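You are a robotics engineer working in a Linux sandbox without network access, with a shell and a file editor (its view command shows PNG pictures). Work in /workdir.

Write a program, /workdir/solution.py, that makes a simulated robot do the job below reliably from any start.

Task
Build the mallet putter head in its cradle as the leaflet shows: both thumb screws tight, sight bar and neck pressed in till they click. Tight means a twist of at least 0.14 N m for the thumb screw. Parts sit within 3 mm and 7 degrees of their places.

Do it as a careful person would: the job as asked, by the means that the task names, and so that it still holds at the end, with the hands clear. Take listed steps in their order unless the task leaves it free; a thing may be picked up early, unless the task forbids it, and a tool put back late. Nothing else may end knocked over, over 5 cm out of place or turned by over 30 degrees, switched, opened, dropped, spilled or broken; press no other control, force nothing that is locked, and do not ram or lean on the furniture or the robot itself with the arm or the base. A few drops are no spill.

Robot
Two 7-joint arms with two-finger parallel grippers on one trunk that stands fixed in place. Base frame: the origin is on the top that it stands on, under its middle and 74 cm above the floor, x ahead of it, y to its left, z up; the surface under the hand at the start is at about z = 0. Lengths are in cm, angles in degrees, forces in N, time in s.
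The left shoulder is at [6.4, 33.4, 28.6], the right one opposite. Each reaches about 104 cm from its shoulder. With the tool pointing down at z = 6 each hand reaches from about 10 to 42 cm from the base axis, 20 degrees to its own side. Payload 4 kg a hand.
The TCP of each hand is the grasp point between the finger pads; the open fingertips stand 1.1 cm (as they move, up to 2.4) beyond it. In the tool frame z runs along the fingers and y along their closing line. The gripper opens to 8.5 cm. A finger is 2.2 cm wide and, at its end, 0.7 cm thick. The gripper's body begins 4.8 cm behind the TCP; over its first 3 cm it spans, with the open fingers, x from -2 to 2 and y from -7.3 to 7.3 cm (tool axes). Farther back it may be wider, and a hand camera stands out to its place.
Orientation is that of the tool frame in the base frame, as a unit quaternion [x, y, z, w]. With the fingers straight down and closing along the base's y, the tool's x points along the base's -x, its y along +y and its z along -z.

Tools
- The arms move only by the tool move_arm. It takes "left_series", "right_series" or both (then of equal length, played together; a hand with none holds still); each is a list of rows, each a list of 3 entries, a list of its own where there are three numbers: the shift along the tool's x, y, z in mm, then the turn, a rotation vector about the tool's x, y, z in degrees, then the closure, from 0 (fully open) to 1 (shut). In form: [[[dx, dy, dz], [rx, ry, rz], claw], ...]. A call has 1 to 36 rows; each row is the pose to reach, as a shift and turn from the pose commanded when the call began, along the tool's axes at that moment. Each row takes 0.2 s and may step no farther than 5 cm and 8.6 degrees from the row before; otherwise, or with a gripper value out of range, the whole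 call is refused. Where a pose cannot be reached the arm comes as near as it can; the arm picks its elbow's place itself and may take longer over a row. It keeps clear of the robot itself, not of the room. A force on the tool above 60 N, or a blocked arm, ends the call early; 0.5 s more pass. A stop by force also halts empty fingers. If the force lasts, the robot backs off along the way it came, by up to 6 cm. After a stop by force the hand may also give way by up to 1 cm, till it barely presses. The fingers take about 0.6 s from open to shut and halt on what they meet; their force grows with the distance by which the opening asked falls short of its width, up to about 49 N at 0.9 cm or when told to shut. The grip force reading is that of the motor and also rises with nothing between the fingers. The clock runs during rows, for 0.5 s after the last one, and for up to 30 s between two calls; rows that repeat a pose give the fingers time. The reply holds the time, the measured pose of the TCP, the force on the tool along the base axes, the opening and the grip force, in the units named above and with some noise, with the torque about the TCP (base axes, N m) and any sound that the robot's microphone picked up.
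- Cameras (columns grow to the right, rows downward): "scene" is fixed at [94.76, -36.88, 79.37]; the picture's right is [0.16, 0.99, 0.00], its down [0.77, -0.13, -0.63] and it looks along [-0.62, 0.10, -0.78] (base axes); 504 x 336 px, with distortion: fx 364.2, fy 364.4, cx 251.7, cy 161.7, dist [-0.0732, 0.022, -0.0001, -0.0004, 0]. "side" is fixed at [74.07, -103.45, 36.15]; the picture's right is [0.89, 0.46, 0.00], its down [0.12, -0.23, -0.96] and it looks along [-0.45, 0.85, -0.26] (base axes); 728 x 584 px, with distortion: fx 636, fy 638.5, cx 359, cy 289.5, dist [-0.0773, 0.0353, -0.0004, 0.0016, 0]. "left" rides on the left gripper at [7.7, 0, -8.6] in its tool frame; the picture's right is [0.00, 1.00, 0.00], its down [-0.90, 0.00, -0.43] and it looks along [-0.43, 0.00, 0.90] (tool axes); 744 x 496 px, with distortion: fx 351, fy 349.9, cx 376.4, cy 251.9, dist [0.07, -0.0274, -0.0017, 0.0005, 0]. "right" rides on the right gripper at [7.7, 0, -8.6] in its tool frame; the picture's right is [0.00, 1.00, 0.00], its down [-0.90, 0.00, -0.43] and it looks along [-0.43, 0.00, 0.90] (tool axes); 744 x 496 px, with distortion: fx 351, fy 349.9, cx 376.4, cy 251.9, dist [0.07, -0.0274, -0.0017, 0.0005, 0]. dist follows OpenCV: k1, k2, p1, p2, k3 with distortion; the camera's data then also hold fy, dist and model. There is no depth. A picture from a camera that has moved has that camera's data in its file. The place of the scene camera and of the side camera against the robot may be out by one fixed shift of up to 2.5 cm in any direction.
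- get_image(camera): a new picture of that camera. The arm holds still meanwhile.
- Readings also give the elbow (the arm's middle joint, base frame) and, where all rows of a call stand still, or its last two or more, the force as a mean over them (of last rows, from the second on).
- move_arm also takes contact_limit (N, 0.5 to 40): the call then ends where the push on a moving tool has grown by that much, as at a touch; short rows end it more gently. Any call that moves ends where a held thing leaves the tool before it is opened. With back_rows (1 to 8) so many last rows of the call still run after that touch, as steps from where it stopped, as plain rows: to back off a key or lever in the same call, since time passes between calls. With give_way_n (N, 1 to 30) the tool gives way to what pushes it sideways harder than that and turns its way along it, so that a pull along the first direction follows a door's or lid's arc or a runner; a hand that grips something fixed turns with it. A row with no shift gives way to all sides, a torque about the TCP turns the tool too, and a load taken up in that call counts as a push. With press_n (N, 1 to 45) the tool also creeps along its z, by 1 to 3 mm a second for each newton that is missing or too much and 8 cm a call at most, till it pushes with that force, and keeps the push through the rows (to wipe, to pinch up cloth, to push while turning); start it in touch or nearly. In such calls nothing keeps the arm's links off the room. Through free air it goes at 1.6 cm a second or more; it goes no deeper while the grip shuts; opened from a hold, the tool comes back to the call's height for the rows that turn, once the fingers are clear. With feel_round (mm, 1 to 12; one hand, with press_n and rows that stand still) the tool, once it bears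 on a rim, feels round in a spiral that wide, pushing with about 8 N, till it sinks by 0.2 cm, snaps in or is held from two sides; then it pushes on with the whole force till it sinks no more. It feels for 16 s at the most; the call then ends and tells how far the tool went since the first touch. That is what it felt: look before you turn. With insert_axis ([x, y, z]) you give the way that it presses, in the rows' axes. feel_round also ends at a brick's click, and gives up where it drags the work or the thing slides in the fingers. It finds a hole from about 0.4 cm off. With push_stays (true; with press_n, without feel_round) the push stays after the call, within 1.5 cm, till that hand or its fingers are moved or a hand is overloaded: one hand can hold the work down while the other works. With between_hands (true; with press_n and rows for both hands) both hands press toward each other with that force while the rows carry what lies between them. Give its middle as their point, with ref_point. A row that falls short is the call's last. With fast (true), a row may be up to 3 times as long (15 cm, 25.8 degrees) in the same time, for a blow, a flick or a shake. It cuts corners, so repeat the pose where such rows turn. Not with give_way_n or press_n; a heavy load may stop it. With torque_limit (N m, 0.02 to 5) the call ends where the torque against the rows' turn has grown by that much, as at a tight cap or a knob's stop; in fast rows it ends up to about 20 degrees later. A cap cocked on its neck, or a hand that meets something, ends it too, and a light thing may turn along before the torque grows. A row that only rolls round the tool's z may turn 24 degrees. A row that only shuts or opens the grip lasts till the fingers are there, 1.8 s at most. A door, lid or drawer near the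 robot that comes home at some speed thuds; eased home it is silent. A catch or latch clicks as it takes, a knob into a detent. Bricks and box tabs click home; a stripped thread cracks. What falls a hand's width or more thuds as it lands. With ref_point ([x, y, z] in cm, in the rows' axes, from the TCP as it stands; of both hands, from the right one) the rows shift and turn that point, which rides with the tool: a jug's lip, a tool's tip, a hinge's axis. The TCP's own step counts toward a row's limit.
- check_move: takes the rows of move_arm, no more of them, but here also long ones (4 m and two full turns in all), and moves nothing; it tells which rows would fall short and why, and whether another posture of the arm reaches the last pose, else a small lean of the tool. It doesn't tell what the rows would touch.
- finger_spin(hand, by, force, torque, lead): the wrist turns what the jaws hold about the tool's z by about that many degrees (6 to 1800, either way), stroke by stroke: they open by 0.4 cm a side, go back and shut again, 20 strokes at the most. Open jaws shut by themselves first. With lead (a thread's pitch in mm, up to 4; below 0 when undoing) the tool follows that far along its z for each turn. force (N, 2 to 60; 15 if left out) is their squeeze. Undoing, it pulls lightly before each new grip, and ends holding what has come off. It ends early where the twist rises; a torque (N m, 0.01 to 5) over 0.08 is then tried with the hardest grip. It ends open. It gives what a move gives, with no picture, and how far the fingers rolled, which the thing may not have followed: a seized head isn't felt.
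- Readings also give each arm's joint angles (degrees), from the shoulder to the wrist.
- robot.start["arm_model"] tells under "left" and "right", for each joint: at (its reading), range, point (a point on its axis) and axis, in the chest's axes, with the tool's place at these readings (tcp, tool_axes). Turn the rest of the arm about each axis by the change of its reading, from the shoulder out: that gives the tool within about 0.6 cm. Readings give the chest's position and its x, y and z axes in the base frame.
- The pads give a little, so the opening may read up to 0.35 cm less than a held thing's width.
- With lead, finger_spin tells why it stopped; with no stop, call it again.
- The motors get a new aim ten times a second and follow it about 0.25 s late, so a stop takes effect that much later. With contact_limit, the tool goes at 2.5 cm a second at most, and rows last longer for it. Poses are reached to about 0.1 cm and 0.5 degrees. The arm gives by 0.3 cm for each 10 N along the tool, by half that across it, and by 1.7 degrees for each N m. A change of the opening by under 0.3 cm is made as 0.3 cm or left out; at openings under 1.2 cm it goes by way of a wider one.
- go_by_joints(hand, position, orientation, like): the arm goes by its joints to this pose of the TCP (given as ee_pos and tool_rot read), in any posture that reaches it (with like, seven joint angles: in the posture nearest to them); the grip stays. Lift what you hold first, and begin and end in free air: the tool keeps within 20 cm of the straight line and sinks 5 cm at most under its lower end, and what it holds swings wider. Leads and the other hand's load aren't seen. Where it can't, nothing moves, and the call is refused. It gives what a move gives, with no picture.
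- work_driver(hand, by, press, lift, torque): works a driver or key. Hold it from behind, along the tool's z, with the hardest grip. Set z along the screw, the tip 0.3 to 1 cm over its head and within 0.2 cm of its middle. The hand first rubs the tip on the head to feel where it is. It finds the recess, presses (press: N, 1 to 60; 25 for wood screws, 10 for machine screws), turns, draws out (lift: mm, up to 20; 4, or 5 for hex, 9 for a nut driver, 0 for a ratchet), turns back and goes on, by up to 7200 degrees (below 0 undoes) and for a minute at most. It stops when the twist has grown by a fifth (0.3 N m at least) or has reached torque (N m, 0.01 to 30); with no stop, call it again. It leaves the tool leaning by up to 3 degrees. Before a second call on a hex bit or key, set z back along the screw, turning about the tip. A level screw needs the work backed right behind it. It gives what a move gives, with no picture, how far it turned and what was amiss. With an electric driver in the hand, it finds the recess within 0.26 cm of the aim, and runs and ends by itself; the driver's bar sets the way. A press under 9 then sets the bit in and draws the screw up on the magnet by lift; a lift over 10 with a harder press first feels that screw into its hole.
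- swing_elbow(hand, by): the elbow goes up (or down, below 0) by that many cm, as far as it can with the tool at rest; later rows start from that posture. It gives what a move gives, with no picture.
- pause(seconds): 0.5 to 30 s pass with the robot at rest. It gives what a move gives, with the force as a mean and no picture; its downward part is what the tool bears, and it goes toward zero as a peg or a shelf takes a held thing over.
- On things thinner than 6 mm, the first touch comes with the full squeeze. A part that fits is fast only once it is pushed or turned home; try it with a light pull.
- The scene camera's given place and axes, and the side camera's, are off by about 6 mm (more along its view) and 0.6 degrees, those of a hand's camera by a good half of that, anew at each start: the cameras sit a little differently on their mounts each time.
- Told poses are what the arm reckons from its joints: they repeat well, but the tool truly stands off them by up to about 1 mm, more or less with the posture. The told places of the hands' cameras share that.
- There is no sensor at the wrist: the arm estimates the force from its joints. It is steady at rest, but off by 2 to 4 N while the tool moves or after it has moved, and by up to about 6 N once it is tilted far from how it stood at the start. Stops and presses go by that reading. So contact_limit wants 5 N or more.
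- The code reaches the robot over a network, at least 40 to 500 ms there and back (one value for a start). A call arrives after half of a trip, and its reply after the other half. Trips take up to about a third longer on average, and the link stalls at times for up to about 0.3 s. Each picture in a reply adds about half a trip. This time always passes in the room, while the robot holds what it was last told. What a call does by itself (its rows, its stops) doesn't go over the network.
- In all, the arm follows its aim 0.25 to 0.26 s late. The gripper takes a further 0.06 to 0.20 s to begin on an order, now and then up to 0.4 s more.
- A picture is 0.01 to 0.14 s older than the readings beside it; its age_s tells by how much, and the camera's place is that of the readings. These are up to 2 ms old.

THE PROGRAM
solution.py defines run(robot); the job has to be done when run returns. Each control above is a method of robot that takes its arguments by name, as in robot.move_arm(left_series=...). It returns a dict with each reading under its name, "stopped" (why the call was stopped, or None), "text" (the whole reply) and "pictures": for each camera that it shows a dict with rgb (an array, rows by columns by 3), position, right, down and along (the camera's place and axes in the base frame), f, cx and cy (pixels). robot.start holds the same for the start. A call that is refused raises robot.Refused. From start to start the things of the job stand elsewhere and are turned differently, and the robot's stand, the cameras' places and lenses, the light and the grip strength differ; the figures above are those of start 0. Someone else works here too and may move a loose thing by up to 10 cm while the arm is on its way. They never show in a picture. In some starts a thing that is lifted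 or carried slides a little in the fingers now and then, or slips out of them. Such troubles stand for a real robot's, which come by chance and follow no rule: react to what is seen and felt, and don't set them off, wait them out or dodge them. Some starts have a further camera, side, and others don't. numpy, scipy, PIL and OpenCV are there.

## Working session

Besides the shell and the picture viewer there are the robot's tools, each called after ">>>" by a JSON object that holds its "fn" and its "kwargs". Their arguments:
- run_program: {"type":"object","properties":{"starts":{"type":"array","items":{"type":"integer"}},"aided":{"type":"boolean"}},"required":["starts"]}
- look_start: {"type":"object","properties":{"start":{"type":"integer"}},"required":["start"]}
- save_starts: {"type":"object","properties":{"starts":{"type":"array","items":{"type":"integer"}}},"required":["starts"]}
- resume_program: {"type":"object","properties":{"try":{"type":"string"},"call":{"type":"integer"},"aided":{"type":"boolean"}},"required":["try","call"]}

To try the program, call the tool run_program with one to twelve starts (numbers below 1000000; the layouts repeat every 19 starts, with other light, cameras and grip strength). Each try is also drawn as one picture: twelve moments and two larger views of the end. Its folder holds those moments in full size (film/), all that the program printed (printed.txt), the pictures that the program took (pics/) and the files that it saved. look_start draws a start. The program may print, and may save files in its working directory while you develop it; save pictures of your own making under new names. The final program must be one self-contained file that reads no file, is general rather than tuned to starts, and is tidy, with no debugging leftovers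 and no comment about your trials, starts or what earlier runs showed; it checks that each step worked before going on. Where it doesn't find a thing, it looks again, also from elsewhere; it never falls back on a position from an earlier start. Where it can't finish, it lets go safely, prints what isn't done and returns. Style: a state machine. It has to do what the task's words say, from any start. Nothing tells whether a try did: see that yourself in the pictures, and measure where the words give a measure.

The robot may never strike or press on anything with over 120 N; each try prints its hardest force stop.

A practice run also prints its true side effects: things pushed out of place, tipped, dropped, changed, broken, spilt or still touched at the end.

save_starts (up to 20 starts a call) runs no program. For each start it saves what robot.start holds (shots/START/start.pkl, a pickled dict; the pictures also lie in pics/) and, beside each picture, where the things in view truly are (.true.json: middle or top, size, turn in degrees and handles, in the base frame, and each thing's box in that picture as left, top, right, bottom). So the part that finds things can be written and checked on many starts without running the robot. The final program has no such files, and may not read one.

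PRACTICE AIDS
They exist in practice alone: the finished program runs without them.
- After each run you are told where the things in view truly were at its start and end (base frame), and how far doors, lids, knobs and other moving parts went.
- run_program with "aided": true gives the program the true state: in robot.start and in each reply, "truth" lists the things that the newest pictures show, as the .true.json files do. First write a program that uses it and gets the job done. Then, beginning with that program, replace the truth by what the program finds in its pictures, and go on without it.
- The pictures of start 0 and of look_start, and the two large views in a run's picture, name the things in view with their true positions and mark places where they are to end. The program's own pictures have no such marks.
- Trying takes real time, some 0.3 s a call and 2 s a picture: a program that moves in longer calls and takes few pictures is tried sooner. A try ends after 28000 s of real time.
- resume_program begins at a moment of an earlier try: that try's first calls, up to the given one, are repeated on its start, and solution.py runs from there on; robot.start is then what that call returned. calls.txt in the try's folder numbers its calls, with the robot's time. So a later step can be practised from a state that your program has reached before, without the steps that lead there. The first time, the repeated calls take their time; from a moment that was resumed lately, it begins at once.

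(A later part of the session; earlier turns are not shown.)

```bash
cd /workdir && cat src/50_arm.py src/55_scene.py src/65_rig.py
```

```text
# ------------------------------------------------------------------------------------------------
# Arms
# ------------------------------------------------------------------------------------------------

ROW_SHIFT, ROW_TURN = 4.2, 7.6


def line(start, goal, step=ROW_SHIFT):
    """Poses from start (left out) straight to goal, a row apart."""
    distance, angle = difference(start, goal)
    count = int(max(distance / step, angle / ROW_TURN)) + 1
    return [between(start, goal, k / count) for k in range(1, count + 1)]


def raised(pose, by):
    return shift(z=by) @ pose


class Chain:
    """The kinematics of an arm."""

    def __init__(self, start, side):
        model = start["arm_model"][side]
        chest = pose_of(np.array(start["chest axes"], float).T, start["chest position"])
        self.at, self.range = np.array(model["at"], float), np.array(model["range"], float)
        self.tool = chest @ pose_of(Rotation.from_matrix(np.array(model["tool_axes"]).T).as_matrix(),
                                    model["tcp"])
        points, axes = apply(chest, model["point"]), unit(np.array(model["axis"]) @ chest[:3, :3].T)
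        self.base = np.array([points[0, 0], points[0, 1], 0.0])
        self.shoulder = np.array([points[0, 0], points[0, 1], points[1, 2]])
        self.lines = np.stack([np.c_[points, np.ones(7)], np.c_[axes, np.zeros(7)]], -1)
        self.twists = np.zeros((7, 4, 4))
        self.twists[:, :3, :3] = cross(np.eye(3)[None], axes[:, None])
        self.twists[:, :3, 3] = cross(points, axes)
        self.squares = self.twists @ self.twists

    def forward(self, joints):
        """The pose of the tool, and a point and the axis of each joint."""
        angles = np.radians(joints - self.at)[:, None, None]
        frames = np.eye(4) + np.sin(angles) * self.twists + (1 - np.cos(angles)) * self.squares
        for k in range(1, 7):
            frames[k] = frames[k - 1] @ frames[k]
        lines = frames @ self.lines
        return frames[6] @ self.tool, lines[:, :3, 0], lines[:, :3, 1]

    def follow(self, joints, poses):
        """The joint angles along the poses, each reached by the least motion, as the arm does it.
        None if a pose is out of reach or a joint comes near its limit."""
        margin = np.array([5, 5, 5, 2.5, 6, 4, 6])
        low = np.minimum(self.range[:, 0] + margin, joints - 0.3)
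        high = np.maximum(self.range[:, 1] - margin, joints + 0.3)
        track = []
        tool, points, axes = self.forward(joints)
        for pose in poses:
            for _ in range(12):
                error = np.concatenate([
                    pose[:3, 3] - tool[:3, 3],
                    30 * np.radians(rotation_vector(pose[:3, :3] @ tool[:3, :3].T))])
                if error @ error < 0.02:
                    break
                slopes = np.concatenate([cross(axes, tool[:3, 3] - points), 30 * axes], 1)
                step = np.degrees(slopes @ np.linalg.solve(slopes.T @ slopes + np.eye(6), error))
                joints = joints + step * min(1, 10 / np.abs(step).max())
                tool, points, axes = self.forward(joints)
            else:
                return None
            if (joints < low).any() or (joints > high).any():
                return None
            track.append(joints)
        return track

    def link_balls(self, joints):
        """Balls that cover the base and the upper arm (the first 13), and the forearm."""
        points = self.forward(joints)[1]
        stations = ((self.base, self.shoulder, (4.9, 4.9, 4.9, 5.0, 5.6, 6.6)),
                    (self.shoulder, points[3], (7.2, 6.6, 5.6, 5.2, 5.2, 5.8, 6.6)),
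                    (points[3], points[5], (6.6, 5.6, 5.0, 4.6, 4.8, 5.2)))
        return np.vstack([np.c_[np.linspace(a, b, len(radii)), radii] for a, b, radii in stations])

    def to_polar(self, tool):
        """Radius and azimuth of the wrist, height of the TCP, the tool's lean (two) and roll."""
        x, y, _ = apply(tool, (0, 0, -WRIST)) - self.base
        azimuth = np.degrees(np.arctan2(y, x))
        local = turn(z=-azimuth) @ tool
        plumb = swung(local, 2, -UP)
        lean = rotation_vector(local[:3, :3] @ plumb[:3, :3].T)
        return np.array([np.hypot(x, y), azimuth, tool[2, 3], lean[0], lean[1], yaw_of(plumb)])

    def from_polar(self, polar):
        radius, azimuth, height, lean_x, lean_y, roll = polar
        tool = (shift(*self.base) @ turn(z=azimuth) @ shift(radius) @ turn(lean_x, lean_y)
                @ turn(z=roll) @ turn(x=180) @ shift(z=WRIST))
        tool[2, 3] = height
        return tool

    def sweep(self, start, goal, winding=0, bow=0.0):
        """Poses from start to goal round the arm's base, bowed in or out on the way."""
        start = self.to_polar(start)
        change = self.to_polar(goal) - start + (0, 0, 0, 0, 0, winding)

        def at(share):
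            bowed = bow * np.sin(np.pi * share)
            return self.from_polar(start + share * change + (bowed, 0, 0, 0, 0, 0))

        marks = [at(k / 8) for k in range(9)]
        rates = np.array([difference(a, b) for a, b in zip(marks, marks[1:])])
        count = int(8 * (rates / (ROW_SHIFT, ROW_TURN)).max()) + 1
        return [at(k / count) for k in range(1, count)] + [goal]

    def strain(self, tools):
        """How awkward tool poses are with the elbow up; inf where they are out of reach."""
        offset = tools[:, :3, 3] - WRIST * tools[:, :3, 2] - self.shoulder
        span = np.linalg.norm(offset, axis=1)
        along = offset / span[:, None]
        above = unit(UP - along * along[:, 2:])
        cosine = np.clip((31.4 ** 2 + span ** 2 - 42.1 ** 2) / (2 * 31.4 * span), -1, 1)[:, None]
        forearm = cosine * along - np.sqrt(1 - cosine ** 2) * above
        bend = np.degrees(np.arccos(np.clip((forearm * tools[:, :3, 2]).sum(1), -1, 1)))
        inwards = -(unit(offset[:, :2]) * unit(tools[:, :2, 0])).sum(1)
        strain = (np.clip(31 - span, 0, None) / 4 + np.clip(span - 65, 0, None) / 5
                  + np.clip(bend - 95, 0, None) / 10 + 3 * np.clip(inwards - 0.6, 0, None))
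        return np.where((span > 25.3) & (span < 72.3) & (bend < 113), strain, np.inf)


class Arm:
    """An arm with its hand and camera.  Both arms share the newest readings and the sounds heard."""

    def __init__(self, robot, side, readings, sounds):
        self.robot, self.side, self.readings, self.sounds = robot, side, readings, sounds
        self.chain, self.lens = Chain(robot.start, side), Lens()
        self.asked = FULL_OPENING
        self.parked, self.parking, self.parked_balls = False, None, None
        self.open_views = []

    def read(self, name):
        return np.array(self.readings[self.side + "_" + name], float)

    @property
    def tool(self):
        return pose_of(Rotation.from_quat(self.read("tool_rot")).as_matrix(), self.read("ee_pos"))

    @property
    def joints(self):
        return self.read("joint angles")

    @property
    def opening(self):
        return float(np.clip(self.read("opening"), 0, FULL_OPENING))

    def balls(self, joints=None):
        """Balls that cover the arm and its hand, as it stands or at other joint angles."""
        joints = self.joints if joints is None else joints
        hand = carried(self.chain.forward(joints)[0], hand_balls(FULL_OPENING))[0]
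        return np.vstack([self.chain.link_balls(joints), hand[hand[:, 3] > 0]])

    def call(self, control, **arguments):
        try:
            reply = getattr(self.robot, control)(**arguments)
        except self.robot.Refused as refusal:
            return {"stopped": f"refused: {refusal}", "text": ""}
        self.readings.update(reply)
        if reply.get("heard"):
            self.sounds.append(str(reply["heard"]))
        return reply

    def rows(self, poses):
        back, claw = inverse(self.tool), float(1 - self.asked / FULL_OPENING)
        return [[(10 * step[:3, 3]).tolist(), rotation_vector(step[:3, :3]).tolist(), claw]
                for step in (back @ pose for pose in poses)]

    def move(self, poses, checked=False, **options):
        """Runs through the poses; gives why the arm stopped early, or None."""
        poses = list(poses)
        while poses:
            start = self.tool
            poses[:1] = line(start, poses[0], 4.9)
            count = next((k for k, pose in enumerate(poses)
                          if k == 36 or difference(start, pose)[1] > 125), len(poses))
            if checked and not self.can_reach(poses[:count]):
                return "out of reach"
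            series = {self.side + "_series": self.rows(poses[:count])}
            stopped = self.call("move_arm", **series, **options)["stopped"]
            if stopped:
                return stopped
            poses = poses[count:]
        return None

    def settle(self, pose, tolerance=0.02):
        """Takes out what is left between the measured pose and the wanted one."""
        for _ in range(3):
            distance, angle = difference(self.tool, pose)
            if distance < tolerance and angle < 10 * tolerance:
                break
            self.move([pose])

    def set_opening(self, opening):
        self.asked = float(np.clip(opening, 0, FULL_OPENING))
        self.move([self.tool])

    def raise_elbow(self):
        """Swings the elbow back over the line from the shoulder to the wrist, if it has strayed."""
        points = self.chain.forward(self.joints)[1] - self.chain.shoulder
        if abs(points[3] @ unit(cross(UP, points[5]))) > 9:
            self.call("swing_elbow", hand=self.side, by=30)

    def can_reach(self, poses):
        """Asks the robot, which also knows how near it may come to itself."""
        return "fall short" not in self.call("check_move", **{self.side + "_series": self.rows(poses)})["text"]

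    def view(self, picture, other):
        blinds = np.vstack([self.chain.link_balls(self.joints)[:13], other.balls()])
        return View(picture, self.lens, self.tool, self.opening, blinds)

    def look(self, other):
        return self.view(self.robot.get_image(camera=self.side)["pictures"][self.side], other)


# ------------------------------------------------------------------------------------------------
# Keeping clear of things
# ------------------------------------------------------------------------------------------------

def ball_gap(balls, others):
    """The least gap between balls (pose, ball, 4) and others (the same, or one set for all)."""
    others = others.reshape((-1,) + others.shape[-2:])
    squares = ((balls[..., :3] ** 2).sum(-1)[:, :, None] + (others[..., :3] ** 2).sum(-1)[:, None]
               - 2 * balls[..., :3] @ others[..., :3].transpose(0, 2, 1))
    gaps = np.sqrt(np.maximum(squares, 0)) - balls[:, :, None, 3] - others[:, None, :, 3]
    return gaps.min((1, 2))


class Router:
    """Finds ways for an arm while the other one stands still."""

    def __init__(self, scene, arm, other_balls):
        self.scene, self.chain, self.other_balls = scene, arm.chain, other_balls

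    def gaps(self, track, poses, balls, ignore):
        """At each pose, the gap round the hand (given as balls) and the gap round the arm."""
        hand = carried(poses, balls)
        links = np.array([self.chain.link_balls(joints) for joints in track])
        arm = np.min([self.scene.gap(links[:, 7:], ignore),
                      ball_gap(np.concatenate([hand, links[:, 6:]], 1), self.other_balls) - 0.5,
                      ball_gap(hand, links[:, :13])], axis=0)
        return self.scene.gap(hand, ignore), arm

    def straight(self, joints, poses, ignore=()):
        """The joint angles at the end of a short way close to the work, or None."""
        track = self.chain.follow(joints, poses)
        if track is None or self.gaps(track, poses, HAND_BALLS, ignore)[1].min() < 0:
            return None
        return track[-1]

    def route(self, joints, start, goal, balls, ignore=(), floor=0.0):
        """A way through free air and the joint angles at its end, or None.  The balls cover the
        hand and its load; between the ends they keep above the floor."""
        lows = [(lambda at: (at[0, :, 2] - at[0, :, 3]).min())(carried(pose, balls))
                for pose in (start, goal)]
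        roll = self.chain.to_polar(goal)[5] - self.chain.to_polar(start)[5]
        windings = [0] if abs(roll) < 100 else [0, -360 * np.sign(roll)]
        shapes = ((0, 0), (5, 0), (0, -10), (11, 0), (5, 8), (11, -14), (31, 0), (31, -15))
        for (height, bow), winding in itertools.product(shapes, windings):
            top, end = (raised(pose, max(max(height, floor) - low, 0))
                        for pose, low in zip((start, goal), lows))
            poses = line(start, top) + self.chain.sweep(top, end, winding, bow) + line(end, goal)
            poses = [b for a, b in zip([start] + poses, poses) if not np.allclose(a, b)] or [goal]
            hand = self.scene.gap(carried([start] + poses, balls), ignore)
            if hand[1:].min() < min(1.0, hand[0] - 0.1, max(hand[-1] - 0.1, 0.2)):
                continue
            track = self.chain.follow(joints, poses)
            if track is not None:
                arm = self.gaps([joints] + track, [start] + poses, balls, ignore)[1]
                if arm[1:].min() >= min(0.0, arm[0] - 0.1) and arm[-1] >= 0:
                    return poses, track[-1]
        return None


# ------------------------------------------------------------------------------------------------
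# Both arms in the scene
# ------------------------------------------------------------------------------------------------

SURVEY_HEIGHT = 31.0
NEAR, WIDE, FAR = 20.0, 25.0, 38.0


class Rig:
    """Moves the arms through free air, one at a time, and looks about with their cameras."""

    def __init__(self, robot, scene):
        readings = dict(robot.start)
        self.scene, self.eyes, self.sounds = scene, [], []
        self.arms = [Arm(robot, side, readings, self.sounds) for side in ("left", "right")]
        scene.bases = [arm.chain.base for arm in self.arms]

    def other(self, arm):
        return self.arms[arm is self.arms[0]]

    def look(self, arm):
        """A picture from where the hand is.  The first few with open jaws calibrate the lens."""
        view = arm.look(self.other(arm))
        if arm.opening > FULL_OPENING - 0.05 and len(arm.open_views) < 6:
            arm.open_views.append(view)
            calibrate_by_pads(arm.open_views)
        return view

    def travel(self, arm, goal, balls=None, ignore=(), floor=TRAVEL_HEIGHT):
        """Goes through free air to the goal; tells whether it got there."""
        balls = hand_balls(round(max(arm.opening, arm.asked), 1)) if balls is None else balls
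        router = Router(self.scene, arm, self.other(arm).balls())
        way = router.route(arm.joints, arm.tool, goal, balls, ignore, floor)
        if way is None:
            return False
        arm.parked = False
        if arm.move(way[0], checked=True):
            return False
        distance, angle = difference(arm.tool, goal)
        return distance < 1.0 and angle < 3

    def rise(self, arm):
        arm.move(line(arm.tool, raised(arm.tool, max(SURVEY_HEIGHT - arm.tool[2, 3], 0.1))))

    def choose_parking(self, arm):
        """A pose out of the other arm's way that the room allows."""
        outward, balls = 1 if arm.side == "left" else -1, hand_balls(FULL_OPENING)
        router = Router(self.scene, arm, self.other(arm).balls())
        for azimuth in (35, 15, 0, -12, -25):
            pose = arm.chain.from_polar((28, outward * azimuth, SURVEY_HEIGHT, 0, 0, 0))
            way = router.route(arm.joints, arm.tool, pose, balls)
            if way and self.scene.gap(carried(pose, balls))[0] > 1:
                arm.parking, arm.parked_balls = pose, arm.balls(way[1])
                return
        arm.parking, arm.parked_balls = arm.tool, arm.balls()

    def park(self, arm):
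        if arm.parked:
            return
        if not self.travel(arm, arm.parking, floor=12):
            self.rise(arm)
            arm.raise_elbow()
            self.travel(arm, arm.parking, floor=12)
        arm.raise_elbow()
        arm.parked, arm.parked_balls = True, arm.balls()

    def send(self, choices, opening):
        """Brings a hand to one of the choices (cost, arm, pose), the cheapest that can be reached,
        with the other arm parked.  Gives that choice, or None."""
        for choice in sorted(choices, key=lambda choice: choice[0] + 0.5 * choice[1].parked):
            _, arm, pose = choice
            router = Router(self.scene, arm, self.other(arm).parked_balls)
            if router.route(arm.joints, arm.tool, pose, hand_balls(opening), (), TRAVEL_HEIGHT):
                self.park(self.other(arm))
                arm.asked = opening
                if self.travel(arm, pose):
                    arm.raise_elbow()
                    return choice
        return None

    def look_at(self, point, distance, arm=None, like=None):
        """A picture of the point from a new side, by that arm if it can; or None."""
        choice = self.send([
            (cost + 3 * (arm not in (None, each)), each, tool) for each in self.arms
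            for cost, tool in viewpoints(self.scene, each, point, distance,
                                         each.tool if like is None else like, self.eyes)], FULL_OPENING)
        if choice is None:
            return None
        view = self.look(choice[1])
        self.eyes.append(view.eye)
        return view

    def widest_opening(self, tool, width):
        """How far the jaws can open round a part at this pose, and on the way to and from it."""
        poses = [tool] + line(tool, hover_of(tool), 1.0)
        for slack in (2.0, 1.6, 1.3, 1.0):
            if self.scene.gap(carried(poses, hand_balls(round(width + slack, 1)))).min() > 0.08:
                return width + slack
        return width + LEAST_SLACK
```

```bash
cd /workdir && cat src/60_plan.py
```

```text
# ------------------------------------------------------------------------------------------------
# Planning grips and transfers
# ------------------------------------------------------------------------------------------------

FINGER_MARGIN = 0.12
DROP = 0.3
LEAST_SLACK = 0.8
STEEPEST = 67.0
TRAVEL_HEIGHT = 5.0
STOP_COST = 3.0


class Grip:
    """The pose of the tool in the frame of a part that it holds."""

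    def __init__(self, pose, width, cost):
        self.pose, self.width, self.cost = pose, width, cost


@functools.lru_cache(maxsize=None)
def grips_of(kind):
    """For each pinch and slant, the grips that hold best and keep the fingers off the floor as the
    part is taken in any one way of lying and is set down in any other, or into its seat."""
    rests = [rest[2] for rest in kind.rests]
    floors = rests + [np.array([0, 0, 1, -kind.sink])]
    floors += [rest + (0, 0, 0, DROP - 0.01) for rest in rests[:kind.stands] if len(rests) > 1]
    sides, depths = np.array(list(itertools.product(np.linspace(-0.9, 0.9, 19),
                                                    np.linspace(-0.2, 1.3, 31)))).T

    def inside(points):
        """How far points lie within the outline of the pads, for each place of these."""
        return np.minimum(1.1 - np.abs(points[:, 0] - sides[:, None]), depths[:, None] - points[:, 2])

    grips = []
    for pinch, slant in itertools.product(kind.pinches, range(-180, 180, 15)):
        aim = pinch.frame @ DOWN @ turn(y=slant)
        facing = [k for k, floor in enumerate(floors) if abs(floor[:3] @ aim[:3, 1]) < 0.1
                  and angle_between(floor[:3], -aim[:3, 2]) < STEEPEST]
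        if not facing:
            continue
        patch = np.array(list(itertools.product(np.linspace(-1, 1, 9), [0], np.linspace(-1, 1, 15))))
        cover = inside(apply(inverse(aim) @ pinch.frame, patch * (pinch.patch[0], 0, pinch.patch[1])))
        costs = pinch.cost + 3 * (1 - np.clip(cover / 0.4, 0, 1).mean(1)) + 0.15 * np.abs(sides) + 0.1 * depths
        edges = apply(inverse(aim), kind.solid.edges()[0][:, 0])
        beside = edges[np.abs(np.abs(edges[:, 1]) - pinch.width / 2 - 0.4) < 0.32]
        usable = (cover.max(1) > 0.2) & (inside(beside).max(1, initial=-1) < -0.04)
        tools = np.array([aim @ shift(side, 0, depth - tip_reach(pinch.width))
                          for side, depth in zip(sides, depths)])
        shut, ajar = (carried(tools, hand_balls(pinch.width + slack)) for slack in (0.12, LEAST_SLACK))
        for balls, margin in ((shut, 0.02), (ajar, 0.1)):
            gaps = kind.solid.distance(balls[usable, :, :3]) - balls[usable, :, 3]
            usable[usable] = gaps.min(1) > margin
        above = {k: usable & ((shut[..., :3] @ floors[k][:3] + floors[k][3] - shut[..., 3]).min(1) > FINGER_MARGIN)
                 for k in facing}
        best = {np.argmin(np.where(above[a] & above[b], costs, np.inf))
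                for a, b in itertools.product(facing, facing) if a <= len(rests) and (above[a] & above[b]).any()}
        grips += [Grip(tools[k] @ turn(z=flip), pinch.width, costs[k]) for k in best for flip in (0, 180)]
    return grips


def drop_for(tools, width):
    """How far hands at these poses have to rise for their fingers to keep off the mat."""
    balls = carried(tools, hand_balls(width))
    return np.maximum(FINGER_MARGIN - (balls[..., 2] - balls[..., 3]).min(1), 0)


def unlikeness(these, those):
    """For each pair of poses, from 0 where they are turned alike to 4 where half a turn apart."""
    return 3 - np.einsum("aij,bij->ab", these[:, :3, :3], those[:, :3, :3])


def hover_of(tool):
    return raised(tool @ shift(z=-3), 3)


class Stand:
    """A pose at which a part is taken or left.  rim: the height of the surface that it sinks into
    there, or is set on.  tools (spin, grip): the poses of a hand that holds it there.
    costs (arm, spin, grip): how much each of these is to be avoided.  landing: the same for a hand
    that brings the part, which may let go of it just over the mat."""

    def __init__(self, pose, rim, tools, costs):
        self.pose, self.rim, self.tools, self.costs = pose, rim, tools, costs
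        self.landing = self

    def rule_out(self, arm, tool, angle=10):
        turned = 3 - np.einsum("sgij,ij->sg", self.tools[..., :3, :3], tool[:3, :3])
        near = np.linalg.norm(self.tools[..., :3, 3] - tool[:3, 3], axis=-1) < 1.5
        self.costs[arm][near & (turned < np.radians(angle) ** 2)] = np.inf


class Transfer:
    """One carrying of a thing by an arm, from one pose of the tool to another.  The goal is the
    thing's pose at its end."""

    def __init__(self, arm, thing, grip, pick, place, goal, rim):
        self.arm, self.thing, self.grip = arm, thing, grip
        self.pick, self.place, self.goal, self.rim = pick, place, goal, rim
        self.to_seat = self.back = False

    def turn_back(self):
        self.place, self.goal = self.pick, self.pick @ inverse(self.grip.pose)
        self.rim -= self.depth()
        self.to_seat, self.back = False, True

    def balls(self):
        """What the hand and its load take up."""
        load = carried(inverse(self.grip.pose), self.thing.kind.balls)[0]
        return np.vstack([hand_balls(self.grip.width), load])

    def depth(self):
        """How far the thing sinks in at its goal."""
        return self.rim - apply(self.goal, self.thing.solid.corners)[:, 2].min()

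    def above_goal(self):
        return raised(self.place, self.depth() + (3.0 if self.thing.kind in CARRIERS else 2.0))


class Planner:
    """Plans the moving of one thing, with the arm that is not at work taken as parked."""

    def __init__(self, scene, arms, thing, banned=(), ignore=()):
        """banned: arms and poses with which a hold has failed."""
        self.scene, self.arms, self.thing, self.banned = scene, arms, thing, banned
        self.ignore, self.grips = [thing, *ignore], grips_of(thing.kind)
        self.routers = [Router(scene, arm, other.parked_balls) for arm, other in zip(arms, arms[::-1])]
        self.bases = np.vstack([arm.parked_balls[:6] for arm in arms])
        self.reached, self.carries = {}, {}

    def stand(self, pose, rim=0.0, care=1.0, drop=0.0):
        """care: how much a leaning hand is to be avoided there.  drop: how far the part may fall."""
        kind = self.thing.kind
        if kind.round and 20 < tilt_of(pose) < 160:
            pose = pose @ turn(z=np.degrees(np.arctan2(pose[2, 1], pose[2, 0])))
        tools = (pose @ kind.spins)[:, None] @ np.array([grip.pose for grip in self.grips])
        leans, slopes = lean_of(tools), np.abs(tools[..., 2, 1])
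        costs = np.where((leans < STEEPEST) & (slopes < (0.2 if kind.round else 0.6)),
                         care * ((leans / 45) ** 2 + leans / 60), np.inf)
        strains = np.array([arm.chain.strain(tools.reshape(-1, 4, 4)).reshape(costs.shape)
                            for arm in self.arms])
        costs[np.isinf(strains.min(0))] = np.inf
        for width in {grip.width for grip in self.grips}:
            chosen = np.isfinite(costs) & [grip.width == width for grip in self.grips]
            if drop and chosen.any():
                falls = np.minimum(drop_for(tools[chosen], width), drop)
                tools[chosen, 2, 3] += falls
                costs[chosen] += falls
            for slack, lift in ((0.0, 0.0), (LEAST_SLACK, 0.0), (1.5, 0.5)):
                chosen &= np.isfinite(costs)
                if chosen.any():
                    balls = carried(shift(z=lift) @ tools[chosen], hand_balls(width + slack))
                    gaps = self.scene.gap(balls, self.ignore)
                    if lift:
                        crowding = np.clip(3.5 - ball_gap(balls, self.bases), 0, None)
                        costs[chosen] += 2 * np.clip(0.6 - gaps, 0, 1) + crowding
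                    else:
                        costs[chosen] += np.where(gaps > 0.03, 0, np.inf)
        stand = Stand(pose, rim, tools, costs + strains)
        for arm, tool in self.banned:
            stand.rule_out(self.arms.index(arm), tool, 20)
        return stand

    def free_spots(self):
        """Places on the bare mat with room for the thing and the hand, and their costs."""
        scene, thing = self.scene, self.thing
        room = scene.room(thing) - np.hypot(*thing.kind.size[:2]) / 2
        reach, home, way = ([np.linalg.norm(TABLE - point[:2], axis=-1) for point in points] for points in (
            [arm.chain.base for arm in self.arms], [scene.first(CRADLE).centre], [thing.centre]))
        costs = (0.4 * np.clip(5 - room, 0, None) + 0.01 * (home[0] + way[0])
                 + 0.02 * np.abs(np.array(reach) - 40).min(0))
        costs[(room < 1.5) | (np.min(reach, axis=0) < 20) | (scene.depth(lifted(TABLE, 0.0)) > 14)] = np.inf
        spots = []
        while len(spots) < 10 and np.isfinite(costs.min()):
            best = np.unravel_index(np.argmin(costs), costs.shape)
            spots.append((costs[best], TABLE[best]))
            costs[np.linalg.norm(TABLE - TABLE[best], axis=-1) < 9] = np.inf
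        return spots

    def stops(self):
        """Stands at which the thing can be left for a new grip."""
        kind, stands = self.thing.kind, []
        present = max(range(len(kind.rests)), key=lambda k: kind.rests[k][2, :3] @ self.thing.pose[2, :3])
        for cost, spot in self.free_spots():
            for rest in (kind.rests[k] for k in sorted({*range(kind.stands), present})):
                for yaw in kind.yaws(rest, 45):
                    stands.append(self.stand(flat(*spot, 0, yaw) @ rest))
                    stands[-1].landing = self.stand(stands[-1].pose, drop=DROP)
                    stands[-1].landing.costs += STOP_COST + cost
        block = self.scene.first(BLOCK)
        for berth in NECK_BERTHS if block and kind is NECK else ():
            stands.append(self.stand(block.pose @ berth, block.pose[2, 3] + 1.4))
            stands[-1].landing = self.stand(stands[-1].pose, stands[-1].rim)
            stands[-1].landing.costs += STOP_COST
        return [stand for stand in stands if np.isfinite(stand.costs).any()]

    def reach(self, a, tool, grip):
        """The joint angles with which the empty hand gets to a hold and lifts from it, or None."""
        key = a, grip, tool.round(3).tobytes()
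        if key not in self.reached:
            arm, router, ajar = self.arms[a], self.routers[a], hand_balls(grip.width + LEAST_SLACK)
            entry = line(hover_of(tool), tool, 1.0)
            balls = carried(entry, ajar)
            own = self.thing.solid.distance(apply(grip.pose @ inverse(tool), balls[..., :3])) - balls[..., 3]
            way = (min(self.scene.gap(balls, self.ignore).min(), own.min()) > 0.03
                   and router.route(arm.joints, arm.tool, hover_of(tool), ajar, self.ignore, TRAVEL_HEIGHT))
            ending = entry[1::2] + [raised(tool, 3)]
            self.reached[key] = router.straight(way[1], ending, self.ignore) if way else None
        return self.reached[key]

    def can_carry(self, a, transfer):
        key = a, transfer.pick.round(3).tobytes(), transfer.place.round(3).tobytes()
        if key not in self.carries:
            router, joints = self.routers[a], self.reach(a, transfer.pick, transfer.grip)
            way = router.route(joints, raised(transfer.pick, 3), transfer.above_goal(), transfer.balls(),
                               self.ignore, TRAVEL_HEIGHT)
            ending = [transfer.place] + line(transfer.place, hover_of(transfer.place), 2.0)
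            self.carries[key] = bool(way) and router.straight(way[1], ending, self.ignore) is not None
        return self.carries[key]

    def link(self, source, target, a, g):
        """The transfer between two stands by that arm and grip.  If it does not work out, the
        costs of the stands are raised, and it gives None."""
        picks, places = source.tools[:, g], target.tools[:, g]
        costs = source.costs[a, :, g, None] + target.costs[a, :, g] + 0.1 * unlikeness(picks, places)
        i, j = np.unravel_index(np.argmin(costs), costs.shape)
        for stand, tool in ((source, picks[i]), (target, places[j])):
            if self.reach(a, tool, self.grips[g]) is None:
                stand.rule_out(a, tool)
                return None
        transfer = Transfer(self.arms[a], self.thing, self.grips[g], picks[i], places[j],
                            target.pose @ self.thing.kind.spins[j], target.rim)
        if self.can_carry(a, transfer):
            return transfer
        source.costs[a, i, g] += 0.3
        target.costs[a, j, g] += 2.0
        return None

    def search(self, stands, endings, limit):
        """The transfers of the cheapest chain from the first stand on that stands the test.
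        endings: what it costs to end at each stand."""
        efforts = np.add.outer([0.4 * arm.parked for arm in self.arms], [grip.cost + 0.01 for grip in self.grips])
        for _ in range(200):
            picks = np.array([stand.costs.min(1) + efforts for stand in stands], np.float32)
            links = picks[:, None] + np.array([stand.landing.costs.min(1) for stand in stands], np.float32)
            costs, before = dijkstra(links.min((2, 3)), indices=0, return_predecessors=True)
            chain = [np.argmin(costs + endings)]
            if not (costs + endings)[chain[0]] < limit:
                break
            self.cost = (costs + endings)[chain[0]]
            while chain[0]:
                chain.insert(0, before[chain[0]])
            transfers = [self.link(stands[s], stands[t].landing,
                                   *np.unravel_index(np.argmin(links[s, t]), efforts.shape))
                         for s, t in zip(chain, chain[1:])]
            if all(transfers):
                return transfers
        return []

    def plan(self, seat=None, rim=0.0):
        """The transfers that bring the thing to its seat, or with no seat out of the way."""
        stands = [self.stand(self.thing.pose)]
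        if np.isinf(stands[0].costs).all():
            return []
        if seat is None:
            stands += [stand for stand in self.stops() if difference(stand.pose, self.thing.pose)[0] > 5]
            usual = self.thing.kind.rests[0][2, :3]
            endings = [np.inf] + [angle_between(stand.pose[2, :3], usual) / 30 for stand in stands[1:]]
            return self.search(stands, endings, np.inf)
        stands.append(self.stand(seat, rim, 2.0))
        transfers = self.search(stands, [np.inf, 0], STOP_COST + 2.5)
        if not transfers:
            stands += self.stops()
            transfers = self.search(stands, [np.inf, 0] + [np.inf] * (len(stands) - 2), 40)
        if transfers:
            transfers[-1].to_seat = True
        return transfers


def viewpoints(scene, arm, point, distance, like, eyes):
    """Costs and tool poses from which the arm's camera sees the point well, the handiest first.
    like: a pose to keep near.  eyes: places from which it has been looked at already."""
    aim = DOWN @ shift(*-apply(MOUNT, distance * unit((0, -0.06, 1))))
    leans = [(0, 0)] + list(itertools.product((18, 33), range(0, 360, 45)))
    tools = np.array([shift(*point) @ turn(z=way) @ turn(y=lean) @ turn(z=yaw - way) @ aim
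                      for lean, way in leans for yaw in range(0, 360, 20)])
    costs = arm.chain.strain(tools) + lean_of(tools) / 12 + 0.15 * unlikeness(like[None], tools)[0]
    for eye in eyes:
        costs += 3 * np.exp(-(((tools @ MOUNT)[:, :3, 3] - eye) ** 2).sum(1) / (0.5 * distance) ** 2)
    costs[scene.gap(carried(tools, hand_balls(FULL_OPENING))) < 1.5] = np.inf
    return [(costs[k], tools[k]) for k in np.argsort(costs)[:25] if np.isfinite(costs[k])]
```

```bash
cd /workdir && cat src/70_job.py
```

```text
# ------------------------------------------------------------------------------------------------
# The job
# ------------------------------------------------------------------------------------------------

TIGHT = 0.2
MOST_TRIES = 20


class Step:
    """A step of the leaflet.  place: the part's seat on its base.  rim: the height, on the base,
    from which the part is guided.  For a part that has to be fastened, proud: how far above its
    seat it stands before that; spot: where on it the fingertips go; yaws: how they may be turned."""

    def __init__(self, name, kind, base, place, rim, proud=0.0, spot=None, yaws=range(0, 360, 30)):
        self.name, self.kind, self.base, self.place, self.rim = name, kind, base, place, rim
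        self.proud, self.spot, self.yaws = proud, spot, yaws
        self.tries, self.fast = 0, not proud


def leaflet_steps():
    sides = ("left", "right")
    return ([Step("mallet body into the cradle", BODY, CRADLE, (0, 0, 0.8), 1.6),
             Step("face insert into its slot", INSERT, BODY, (0, -4.67, 0.4), 2.6)]
            + [Step(f"{kind.name} into the {side} {row} pocket", kind, BODY, (*place, 0.4), 1.8)
               for kind, row, places in ((BRASS, "front", FRONT_POCKETS), (RED, "rear", REAR_POCKETS))
               for side, place in zip(sides, places)]
            + [Step("crown plate on to the body", CROWN, BODY, (0, 0, 1.8), 2.6)]
            + [Step(f"{side} thumb screw in and tight", SCREW, BODY, (*place, 1.5), 2.6, 0.3, (0, 0, 1.25))
               for side, place in zip(sides, SCREW_HOLES)]
            + [Step("sight bar pressed in", BAR, CROWN, (0, 0.4, 0), 0.8, 0.4, (0, 0, 1.0)),
               Step("neck pressed in", NECK, BODY, (*SOCKET, 0.8), 2.6, 0.2, (0, 0.6, 5.25), (90, 270))])


class Job:
    """The state machine.  Each state is a method that gives the next state, or None at the end.

    survey - inspect - choose - locate - plan - approach - pick - carry - align - lower - release
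    - check, and for screws, sight bar and neck on to fasten - tighten or press - check.  A part
    that needs a new grip, or is in the way, goes from release back to choose.  search, lost,
    put_back and give_up deal with what goes wrong.
    """

    def __init__(self, robot):
        self.scene, self.steps = Scene(), leaflet_steps()
        self.rig = Rig(robot, self.scene)
        self.arm = self.part = self.transfer = self.hold = self.target = None
        self.views, self.sights, self.banned = [], [], []
        self.aside, self.misses = False, 0

    def run(self):
        state = self.survey
        while state:
            state = state()

    # -- helpers ---------------------------------------------------------------------------------

    @property
    def step(self):
        return self.steps[0]

    @property
    def cradle(self):
        return self.scene.first(CRADLE)

    def seat(self, proud=0.0):
        return self.scene.first(self.step.base).pose @ shift(*self.step.place) @ shift(z=proud)

    def rim(self):
        return self.scene.first(self.step.base).pose[2, 3] + self.step.rim

    def take_in(self, views, point):
        """Brings the scene round a point up to date."""
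        known = len(self.scene.loose())
        review_things(self.scene, views, point)
        find_things(self.scene, views[-1:])
        if len(self.scene.loose()) < known:
            self.plan_search(point)

    def plan_search(self, point):
        """Lists the sights in which to seek a part: round that point, then all over the table."""
        spots = [apply(self.cradle.pose, (x, y, 0)) for x in (0, 22, -22, 42, -42) for y in (3, -20)]
        spots.sort(key=lambda spot: np.linalg.norm(spot - point))
        self.sights = ([(point, WIDE + 3), (point, WIDE)] + [(spot, FAR) for spot in spots]
                       + [(spot, WIDE) for spot in spots])

    def anchor(self, view):
        """Measures the cradle and then what is in it, as this hand sees them from here."""
        group = [thing for thing in self.scene.things if thing.seated]
        others = [thing for thing in self.scene.around(self.cradle, 0.0) if not thing.seated]
        reaches = reaches_for(0.3, view.scale(self.cradle.centre))
        fit_edges(group, [view], (0.3, 0.3, 0.15, 0.05, 0.05, 1.0), reaches, others)
        group.remove(self.cradle)
        if group:
            fit_edges(group, [view], (0.05, 0.05, 0.002, 0.01, 0.01, 0.4), reaches[-3:], others + [self.cradle])

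    def in_seat(self, view):
        """The step's part as the picture shows it in its seat, or None."""
        kind, proud = self.step.kind, self.step.proud
        search = Search(self.scene, kind, [view], self.part)
        part = max((search.measure(self.seat(height), (0.06, 0.06, 0.03 + proud / 4, 0.5, 0.5, 1), 0.2)
                    for height in {0.0, proud}), key=lambda reading: reading.edges)
        others = [thing for thing in self.scene.around(part, 0.5) if thing is not self.part]
        return part if view.bears_out(part, others) > 0.65 or min(part.edges, part.colour) > 0.5 else None

    def draft(self, part, aside, ignore=()):
        """The first transfer on the part's way to its seat or out of the way, or None."""
        planner = Planner(self.scene, self.rig.arms, part, self.banned, ignore)
        transfers = planner.plan() if aside else planner.plan(self.seat(self.step.proud), self.rim())
        return next(iter(transfers), None)

    def holding(self):
        width = self.transfer.grip.width
        return max(width - 0.5, 0.1) < self.arm.opening < width + 0.3

    def back_off(self):
        hover = hover_of(self.arm.tool)
        self.arm.move(line(self.arm.tool, hover, 1.5))
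        self.arm.settle(hover, 0.5)

    def setback(self, why, state):
        """Counts a failed try, and goes on with that state unless there have been too many."""
        print(f"{self.step.name}: {why}")
        self.step.tries += 1
        return state if self.step.tries < MOST_TRIES else self.give_up

    # -- finding the parts -----------------------------------------------------------------------

    def survey(self):
        """Looks over the table with both hands, and calibrates their cameras."""
        rig = self.rig
        for arm in rig.arms:
            arm.open_views.append(arm.view(arm.robot.start["pictures"][arm.side], rig.other(arm)))
        views = [arm.open_views[0] for arm in rig.arms]
        for arm in rig.arms:
            rig.rise(arm)
        for azimuth in (25, 45, 0):
            for arm, inward in zip(rig.arms, (-1, 1)):
                pose = arm.chain.from_polar((31, inward * azimuth, SURVEY_HEIGHT, 0, 0, 0))
                rig.travel(arm, pose, floor=SURVEY_HEIGHT - 3)
                views.append(rig.look(arm))
            find_things(self.scene, views)
            if self.cradle:
                self.cradle.seated = True
                for arm in rig.arms:
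                    rig.choose_parking(arm)
                self.plan_search(self.cradle.centre)
                return self.inspect
        print("The cradle is nowhere to be seen.")
        return self.give_up

    def inspect(self):
        """Has a close look at the cradle, for loose parts in it and round it."""
        view = self.rig.look_at(self.cradle.centre, WIDE)
        if view:
            self.anchor(view)
            self.take_in([view], self.cradle.centre)
        return self.choose

    def choose(self):
        """Takes the next part that the leaflet asks for, or first what lies on it or in its seat."""
        if not self.steps:
            return self.finish
        if self.sights and any(kind.pinches for kind in self.scene.missing()):
            return self.search
        parts = [thing for thing in self.scene.loose() if thing.kind is self.step.kind]
        if not parts:
            self.step.tries += MOST_TRIES // 3
            self.plan_search(self.cradle.centre)
            return self.setback(f"no {self.step.kind.name} is to be seen", self.search)
        part = max(parts, key=lambda thing: (thing is self.part, thing.score))
        ghosts = [(Thing(part.kind, self.seat(lift)), 0.35) for lift in (0.2, 1.5, 3.0)]
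        ghosts += [(Thing(part.kind, raised(part.pose, 1.0)), -0.2)]
        self.part = next((thing for thing in self.scene.loose() if thing is not part
                          and any(thing.overlaps(*ghost) for ghost in ghosts)), part)
        self.aside = self.part is not part
        return self.locate

    def search(self):
        """Takes one more look for missing parts."""
        point, distance = self.sights.pop(0)
        view = self.rig.look_at(point, distance)
        if view:
            review_things(self.scene, [view], point)
            find_things(self.scene, [view])
        return self.choose

    def locate(self):
        """Has a close look at the part and at what lies round it, and a second one if in doubt."""
        part, self.views = self.part, []
        draft = self.draft(part, self.aside)
        for _ in range(2):
            point = part.centre
            view = self.rig.look_at(point, WIDE if part.kind in CARRIERS else NEAR,
                                    draft and draft.arm, draft and draft.pick)
            if view is None:
                return self.setback(f"no place from which to see the {part.kind.name}", self.inspect)
            self.views.append(view)
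            part.scale = 0.0
            self.take_in(self.views, point)
            if part not in self.scene.things:
                return self.setback(f"the {part.kind.name} is not where it was seen", self.choose)
            if part.score > CLEAR and part.usual and part.spread is not LOOSE:
                break
        return self.plan

    # -- moving a part ---------------------------------------------------------------------------

    def plan(self):
        """Finds a grip and a way for the part; if other parts allow none, one of them goes first."""
        part = self.part
        self.transfer = self.draft(part, self.aside)
        if self.transfer:
            return self.approach
        near = self.scene.around(part, 6.0) + self.scene.around(Thing(self.step.kind, self.seat()), 6.0)
        near = [thing for thing in self.scene.loose() if thing in near and thing is not part]
        near.sort(key=lambda thing: np.linalg.norm(thing.centre - part.centre))
        if near and self.draft(part, self.aside, near):
            for thing in [thing for thing in near if self.draft(part, self.aside, [thing])] + near:
                if self.draft(thing, True):
                    self.part, self.aside = thing, True
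                    return self.setback(f"the {thing.kind.name} is in the way", self.locate)
        self.banned = []
        self.step.tries += 2
        return self.setback(f"no grip found for the {part.kind.name}", self.locate)

    def approach(self):
        """Goes to just over the part, and measures it once more from there."""
        transfer, part, rig = self.transfer, self.part, self.rig
        arm = self.arm = transfer.arm
        self.banned.append((arm, transfer.pick))
        rig.park(rig.other(arm))
        arm.set_opening(rig.widest_opening(transfer.pick, transfer.grip.width))
        if not (rig.travel(arm, hover_of(transfer.pick)) and arm.can_reach([transfer.pick])):
            return self.setback(f"the hand cannot get to the {part.kind.name} like this", self.plan)
        views = [rig.look(arm)] + self.views * (part.spread is LOOSE)
        if views[0].share_shown(part) < 0.6:
            return self.pick
        fresh = Search(self.scene, part.kind, views, part).measure(part.pose, part.spread, 0.3)
        distance, angle = part.kind.mismatch(fresh.pose, part.pose)
        if fresh.score < LIKELY or distance > 0.5 or angle > 12:
            return self.setback(f"the {part.kind.name} does not lie as it did", self.locate)
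        transfer.pick = part.kind.alike(fresh.pose, part.pose) @ inverse(part.pose) @ transfer.pick
        part.adopt(fresh)
        return self.pick

    def pick(self):
        """Lowers the open jaws round the part, shuts them and lifts it."""
        transfer, arm, part = self.transfer, self.arm, self.part
        near = between(transfer.pick, hover_of(transfer.pick), 0.35)
        if not arm.move(line(arm.tool, near, 1.0), contact_limit=15):
            arm.move(line(near, transfer.pick, 0.4), contact_limit=10)
        if difference(arm.tool, transfer.pick)[0] > 0.25:
            self.back_off()
            return self.setback("the fingers met something on their way down", self.locate)
        arm.settle(transfer.pick, 0.03)
        opening = arm.asked
        arm.set_opening(0.0)
        if not self.holding():
            why = f"the jaws shut to {arm.opening:.2f} cm, which is not the {part.kind.name}"
            arm.set_opening(opening)
            self.back_off()
            return self.setback(why, self.locate)
        self.hold = Hold(part.kind, inverse(transfer.grip.pose), self.rig.look(arm), self.scene.around(part, 0.0))
        part.held, self.misses = True, 0
        self.rig.sounds.clear()
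        arm.move(line(arm.tool, raised(arm.tool, 3.0), 0.75))
        return self.carry

    def carry(self):
        """Takes the part to just over its goal."""
        transfer, arm = self.transfer, self.arm
        arrived = (self.holding() and self.rig.travel(arm, transfer.above_goal(), transfer.balls(), [self.part])
                   and arm.can_reach([transfer.place]))
        if not self.holding():
            return self.lost
        if not arrived:
            self.banned.append((arm, transfer.place))
            return self.setback(f"no way with the {self.part.kind.name} like this", self.put_back)
        return self.align

    def put_back(self):
        """Makes the place where the part was taken its goal."""
        if self.transfer.back:
            return self.release
        self.transfer.turn_back()
        return self.carry

    def align(self):
        """Measures, in one picture, how the part sits in the fingers and where it is to go."""
        transfer, part = self.transfer, self.part
        view = self.rig.look(self.arm)
        self.hold.follow(view, self.misses > 0)
        part.pose = view.tool @ self.hold.pose
        if transfer.to_seat:
            self.anchor(view)
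            transfer.goal = part.kind.alike(self.seat(self.step.proud), transfer.goal)
            transfer.rim = self.rim()
        if part.kind.round:
            transfer.goal = part.kind.alike(transfer.goal, part.pose)
        place = transfer.goal @ inverse(self.hold.pose)
        transfer.place = raised(place, drop_for(place, transfer.grip.width)[0])
        return self.lower

    def lower(self):
        """Lowers the part to its goal.  If it lands on the rim, it is measured anew, and from then
        on the hand also feels round for the way in."""
        transfer, arm = self.transfer, self.arm
        depth = transfer.depth()
        above = raised(transfer.place, depth + 0.4)
        slack = np.clip(depth - 0.4, 0.25, 0.45) if transfer.to_seat else 0.5

        def short():
            return arm.tool[2, 3] - transfer.place[2, 3]

        if not arm.move(line(arm.tool, above, 0.8), contact_limit=10):
            arm.settle(above)
            if self.holding():
                arm.move(line(above, raised(transfer.place, -0.05), 0.2), contact_limit=8)
        if self.holding() and self.misses and depth > 0.3 and slack < short() < depth + 0.3:
            arm.move([arm.tool] * 3, press_n=12, feel_round=3, insert_axis=(-arm.tool[2, :3]).tolist())
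        if not self.holding():
            return self.lost
        if short() < slack:
            return self.release
        self.misses += 1
        if self.misses > 2 and transfer.back:
            return self.release
        arm.move(line(arm.tool, transfer.above_goal(), 1.0))
        if not self.holding():
            return self.lost
        if self.misses < 3:
            return self.align
        self.misses = 0
        return self.setback(f"the {self.part.kind.name} does not go down to its place", self.put_back)

    def release(self):
        """Lets go of the part and draws the hand back."""
        transfer, arm, part = self.transfer, self.arm, self.part
        part.pose, part.spread, part.held = arm.tool @ self.hold.pose, FIRM, False
        arm.set_opening(self.rig.widest_opening(arm.tool, transfer.grip.width))
        self.back_off()
        part.pose, part.scale = transfer.goal, 0.0
        if transfer.back:
            return self.inspect
        self.banned, self.rig.eyes = [], []
        self.step.tries += not transfer.to_seat
        if self.step.tries >= MOST_TRIES:
            return self.give_up
        return self.check if transfer.to_seat else self.choose

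    def lost(self):
        """The part has left the fingers; it may have fallen into its seat, or lies near the hand."""
        part = self.part
        part.pose, part.held = self.arm.tool @ self.hold.pose, False
        self.scene.things.remove(part)
        self.back_off()
        self.banned, self.rig.eyes = [], []
        self.plan_search(part.centre * (1, 1, 0))
        over_seat = self.transfer.to_seat and np.linalg.norm((part.pose - self.seat())[:2, 3]) < 4
        return self.setback(f"the {part.kind.name} slipped out of the fingers",
                            self.check if over_seat else self.choose)

    # -- finishing a step ------------------------------------------------------------------------

    def check(self):
        """Looks whether the part sits in its seat, if need be from two sides."""
        step, scene, views, reading = self.step, self.scene, [], None
        point = (self.cradle.centre + self.seat()[:3, 3]) / 2
        while reading is None and len(views) < 2:
            views.append(self.rig.look_at(point, WIDE - 2, self.arm))
            if views[-1] is None:
                return self.setback("no place from which to see the cradle", self.check)
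            self.anchor(views[-1])
            reading = self.in_seat(views[-1])
        if self.part in scene.things:
            scene.things.remove(self.part)
        if reading is None:
            step.fast = not step.proud
            self.take_in(views, point)
            self.plan_search(point)
            return self.setback(f"the {step.kind.name} is not in its seat", self.choose)
        part = self.part = reading
        seat = self.seat(0.0 if step.fast else step.proud)
        part.pose = flat(*part.pose[:2, 3], seat[2, 3], yaw_of(part.pose)) if part.kind in CARRIERS else seat
        part.seated = True
        scene.things.append(part)
        if not step.fast:
            return self.fasten
        print("Done:", self.steps.pop(0).name)
        self.banned, self.rig.eyes = [], []
        return self.choose

    def fasten(self):
        """Brings a hand upright over the part: open to turn a screw, shut to press anything else."""
        step, screw = self.step, self.step.kind is SCREW
        width = SCREW.pinches[0].width * screw
        grips = [shift(*step.spot) @ turn(z=yaw) @ DOWN @ shift(z=-tip_reach(width)) for yaw in step.yaws]
        hovers = np.array([raised(self.seat() @ grip, 4.0) for grip in grips])
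        choices = [(strain + abs(arm.chain.to_polar(hover)[5]) / 90, arm, hover) for arm in self.rig.arms
                   for hover, strain in zip(hovers, arm.chain.strain(hovers)) if np.isfinite(strain)]
        choice = self.rig.send(choices, 1.7 * width)
        if choice is None:
            return self.setback(f"no way to the {step.kind.name}", self.check)
        self.arm, grip = choice[1], inverse(self.seat()) @ raised(choice[2], -4.0)
        self.anchor(self.rig.look(self.arm))
        self.target = self.seat() @ grip
        return self.tighten if screw else self.press

    def tighten(self):
        """Turns the screw down with the fingers till it takes the twist."""
        step, arm = self.step, self.arm
        start = raised(self.target, step.proud)
        arm.move(line(arm.tool, start, 0.8), contact_limit=10)
        if difference(arm.tool, start)[0] < 0.25:
            arm.settle(start)
            for _ in range(3):
                reply = arm.call("finger_spin", hand=arm.side, by=1800, force=20, torque=TIGHT, lead=1)
                if reply["stopped"]:
                    step.fast = "torque asked" in reply["stopped"]
                    break
        self.back_off()
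        return self.check if step.fast else self.setback("the screw is not tight yet", self.check)

    def press(self):
        """Feels for the top of the part, and presses it down till it clicks."""
        step, arm = self.step, self.arm

        def proud():
            return arm.tool[2, 3] - self.target[2, 3]

        def clicked():
            return any("snap" in sound or "click" in sound for sound in self.rig.sounds)

        above = raised(self.target, step.proud + 0.6)
        if not arm.move(line(arm.tool, above, 1.0), contact_limit=10):
            arm.settle(above)
            arm.move(line(above, self.target, 0.2), contact_limit=8)
        if proud() < step.proud + 0.25:
            arm.move([arm.tool] * 10, press_n=45)
            if not clicked():
                arm.move(line(arm.tool, raised(arm.tool, -0.45), 0.1))
            step.fast = proud() < (0.3 if clicked() else 0.3 * step.proud)
        self.back_off()
        return self.check if step.fast else self.setback("it has not clicked home", self.check)

    # -- the end ---------------------------------------------------------------------------------

    def finish(self):
        for arm in self.rig.arms:
            self.rig.park(arm)
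        print("The putter head is built.")

    def give_up(self):
        """Sets down what the hand holds, takes both hands away and tells what is left to do."""
        if self.part and self.part.held:
            self.arm.move(line(self.arm.tool, raised(self.arm.tool, -self.arm.tool[2, 3]), 0.5), contact_limit=8)
            self.arm.set_opening(self.transfer.grip.width + LEAST_SLACK)
            self.back_off()
        for arm in self.rig.arms:
            if arm.parking is not None:
                self.rig.park(arm)
        print("Not done: " + "; ".join(step.name for step in self.steps) + ".")


def run(robot):
    Job(robot).run()
```

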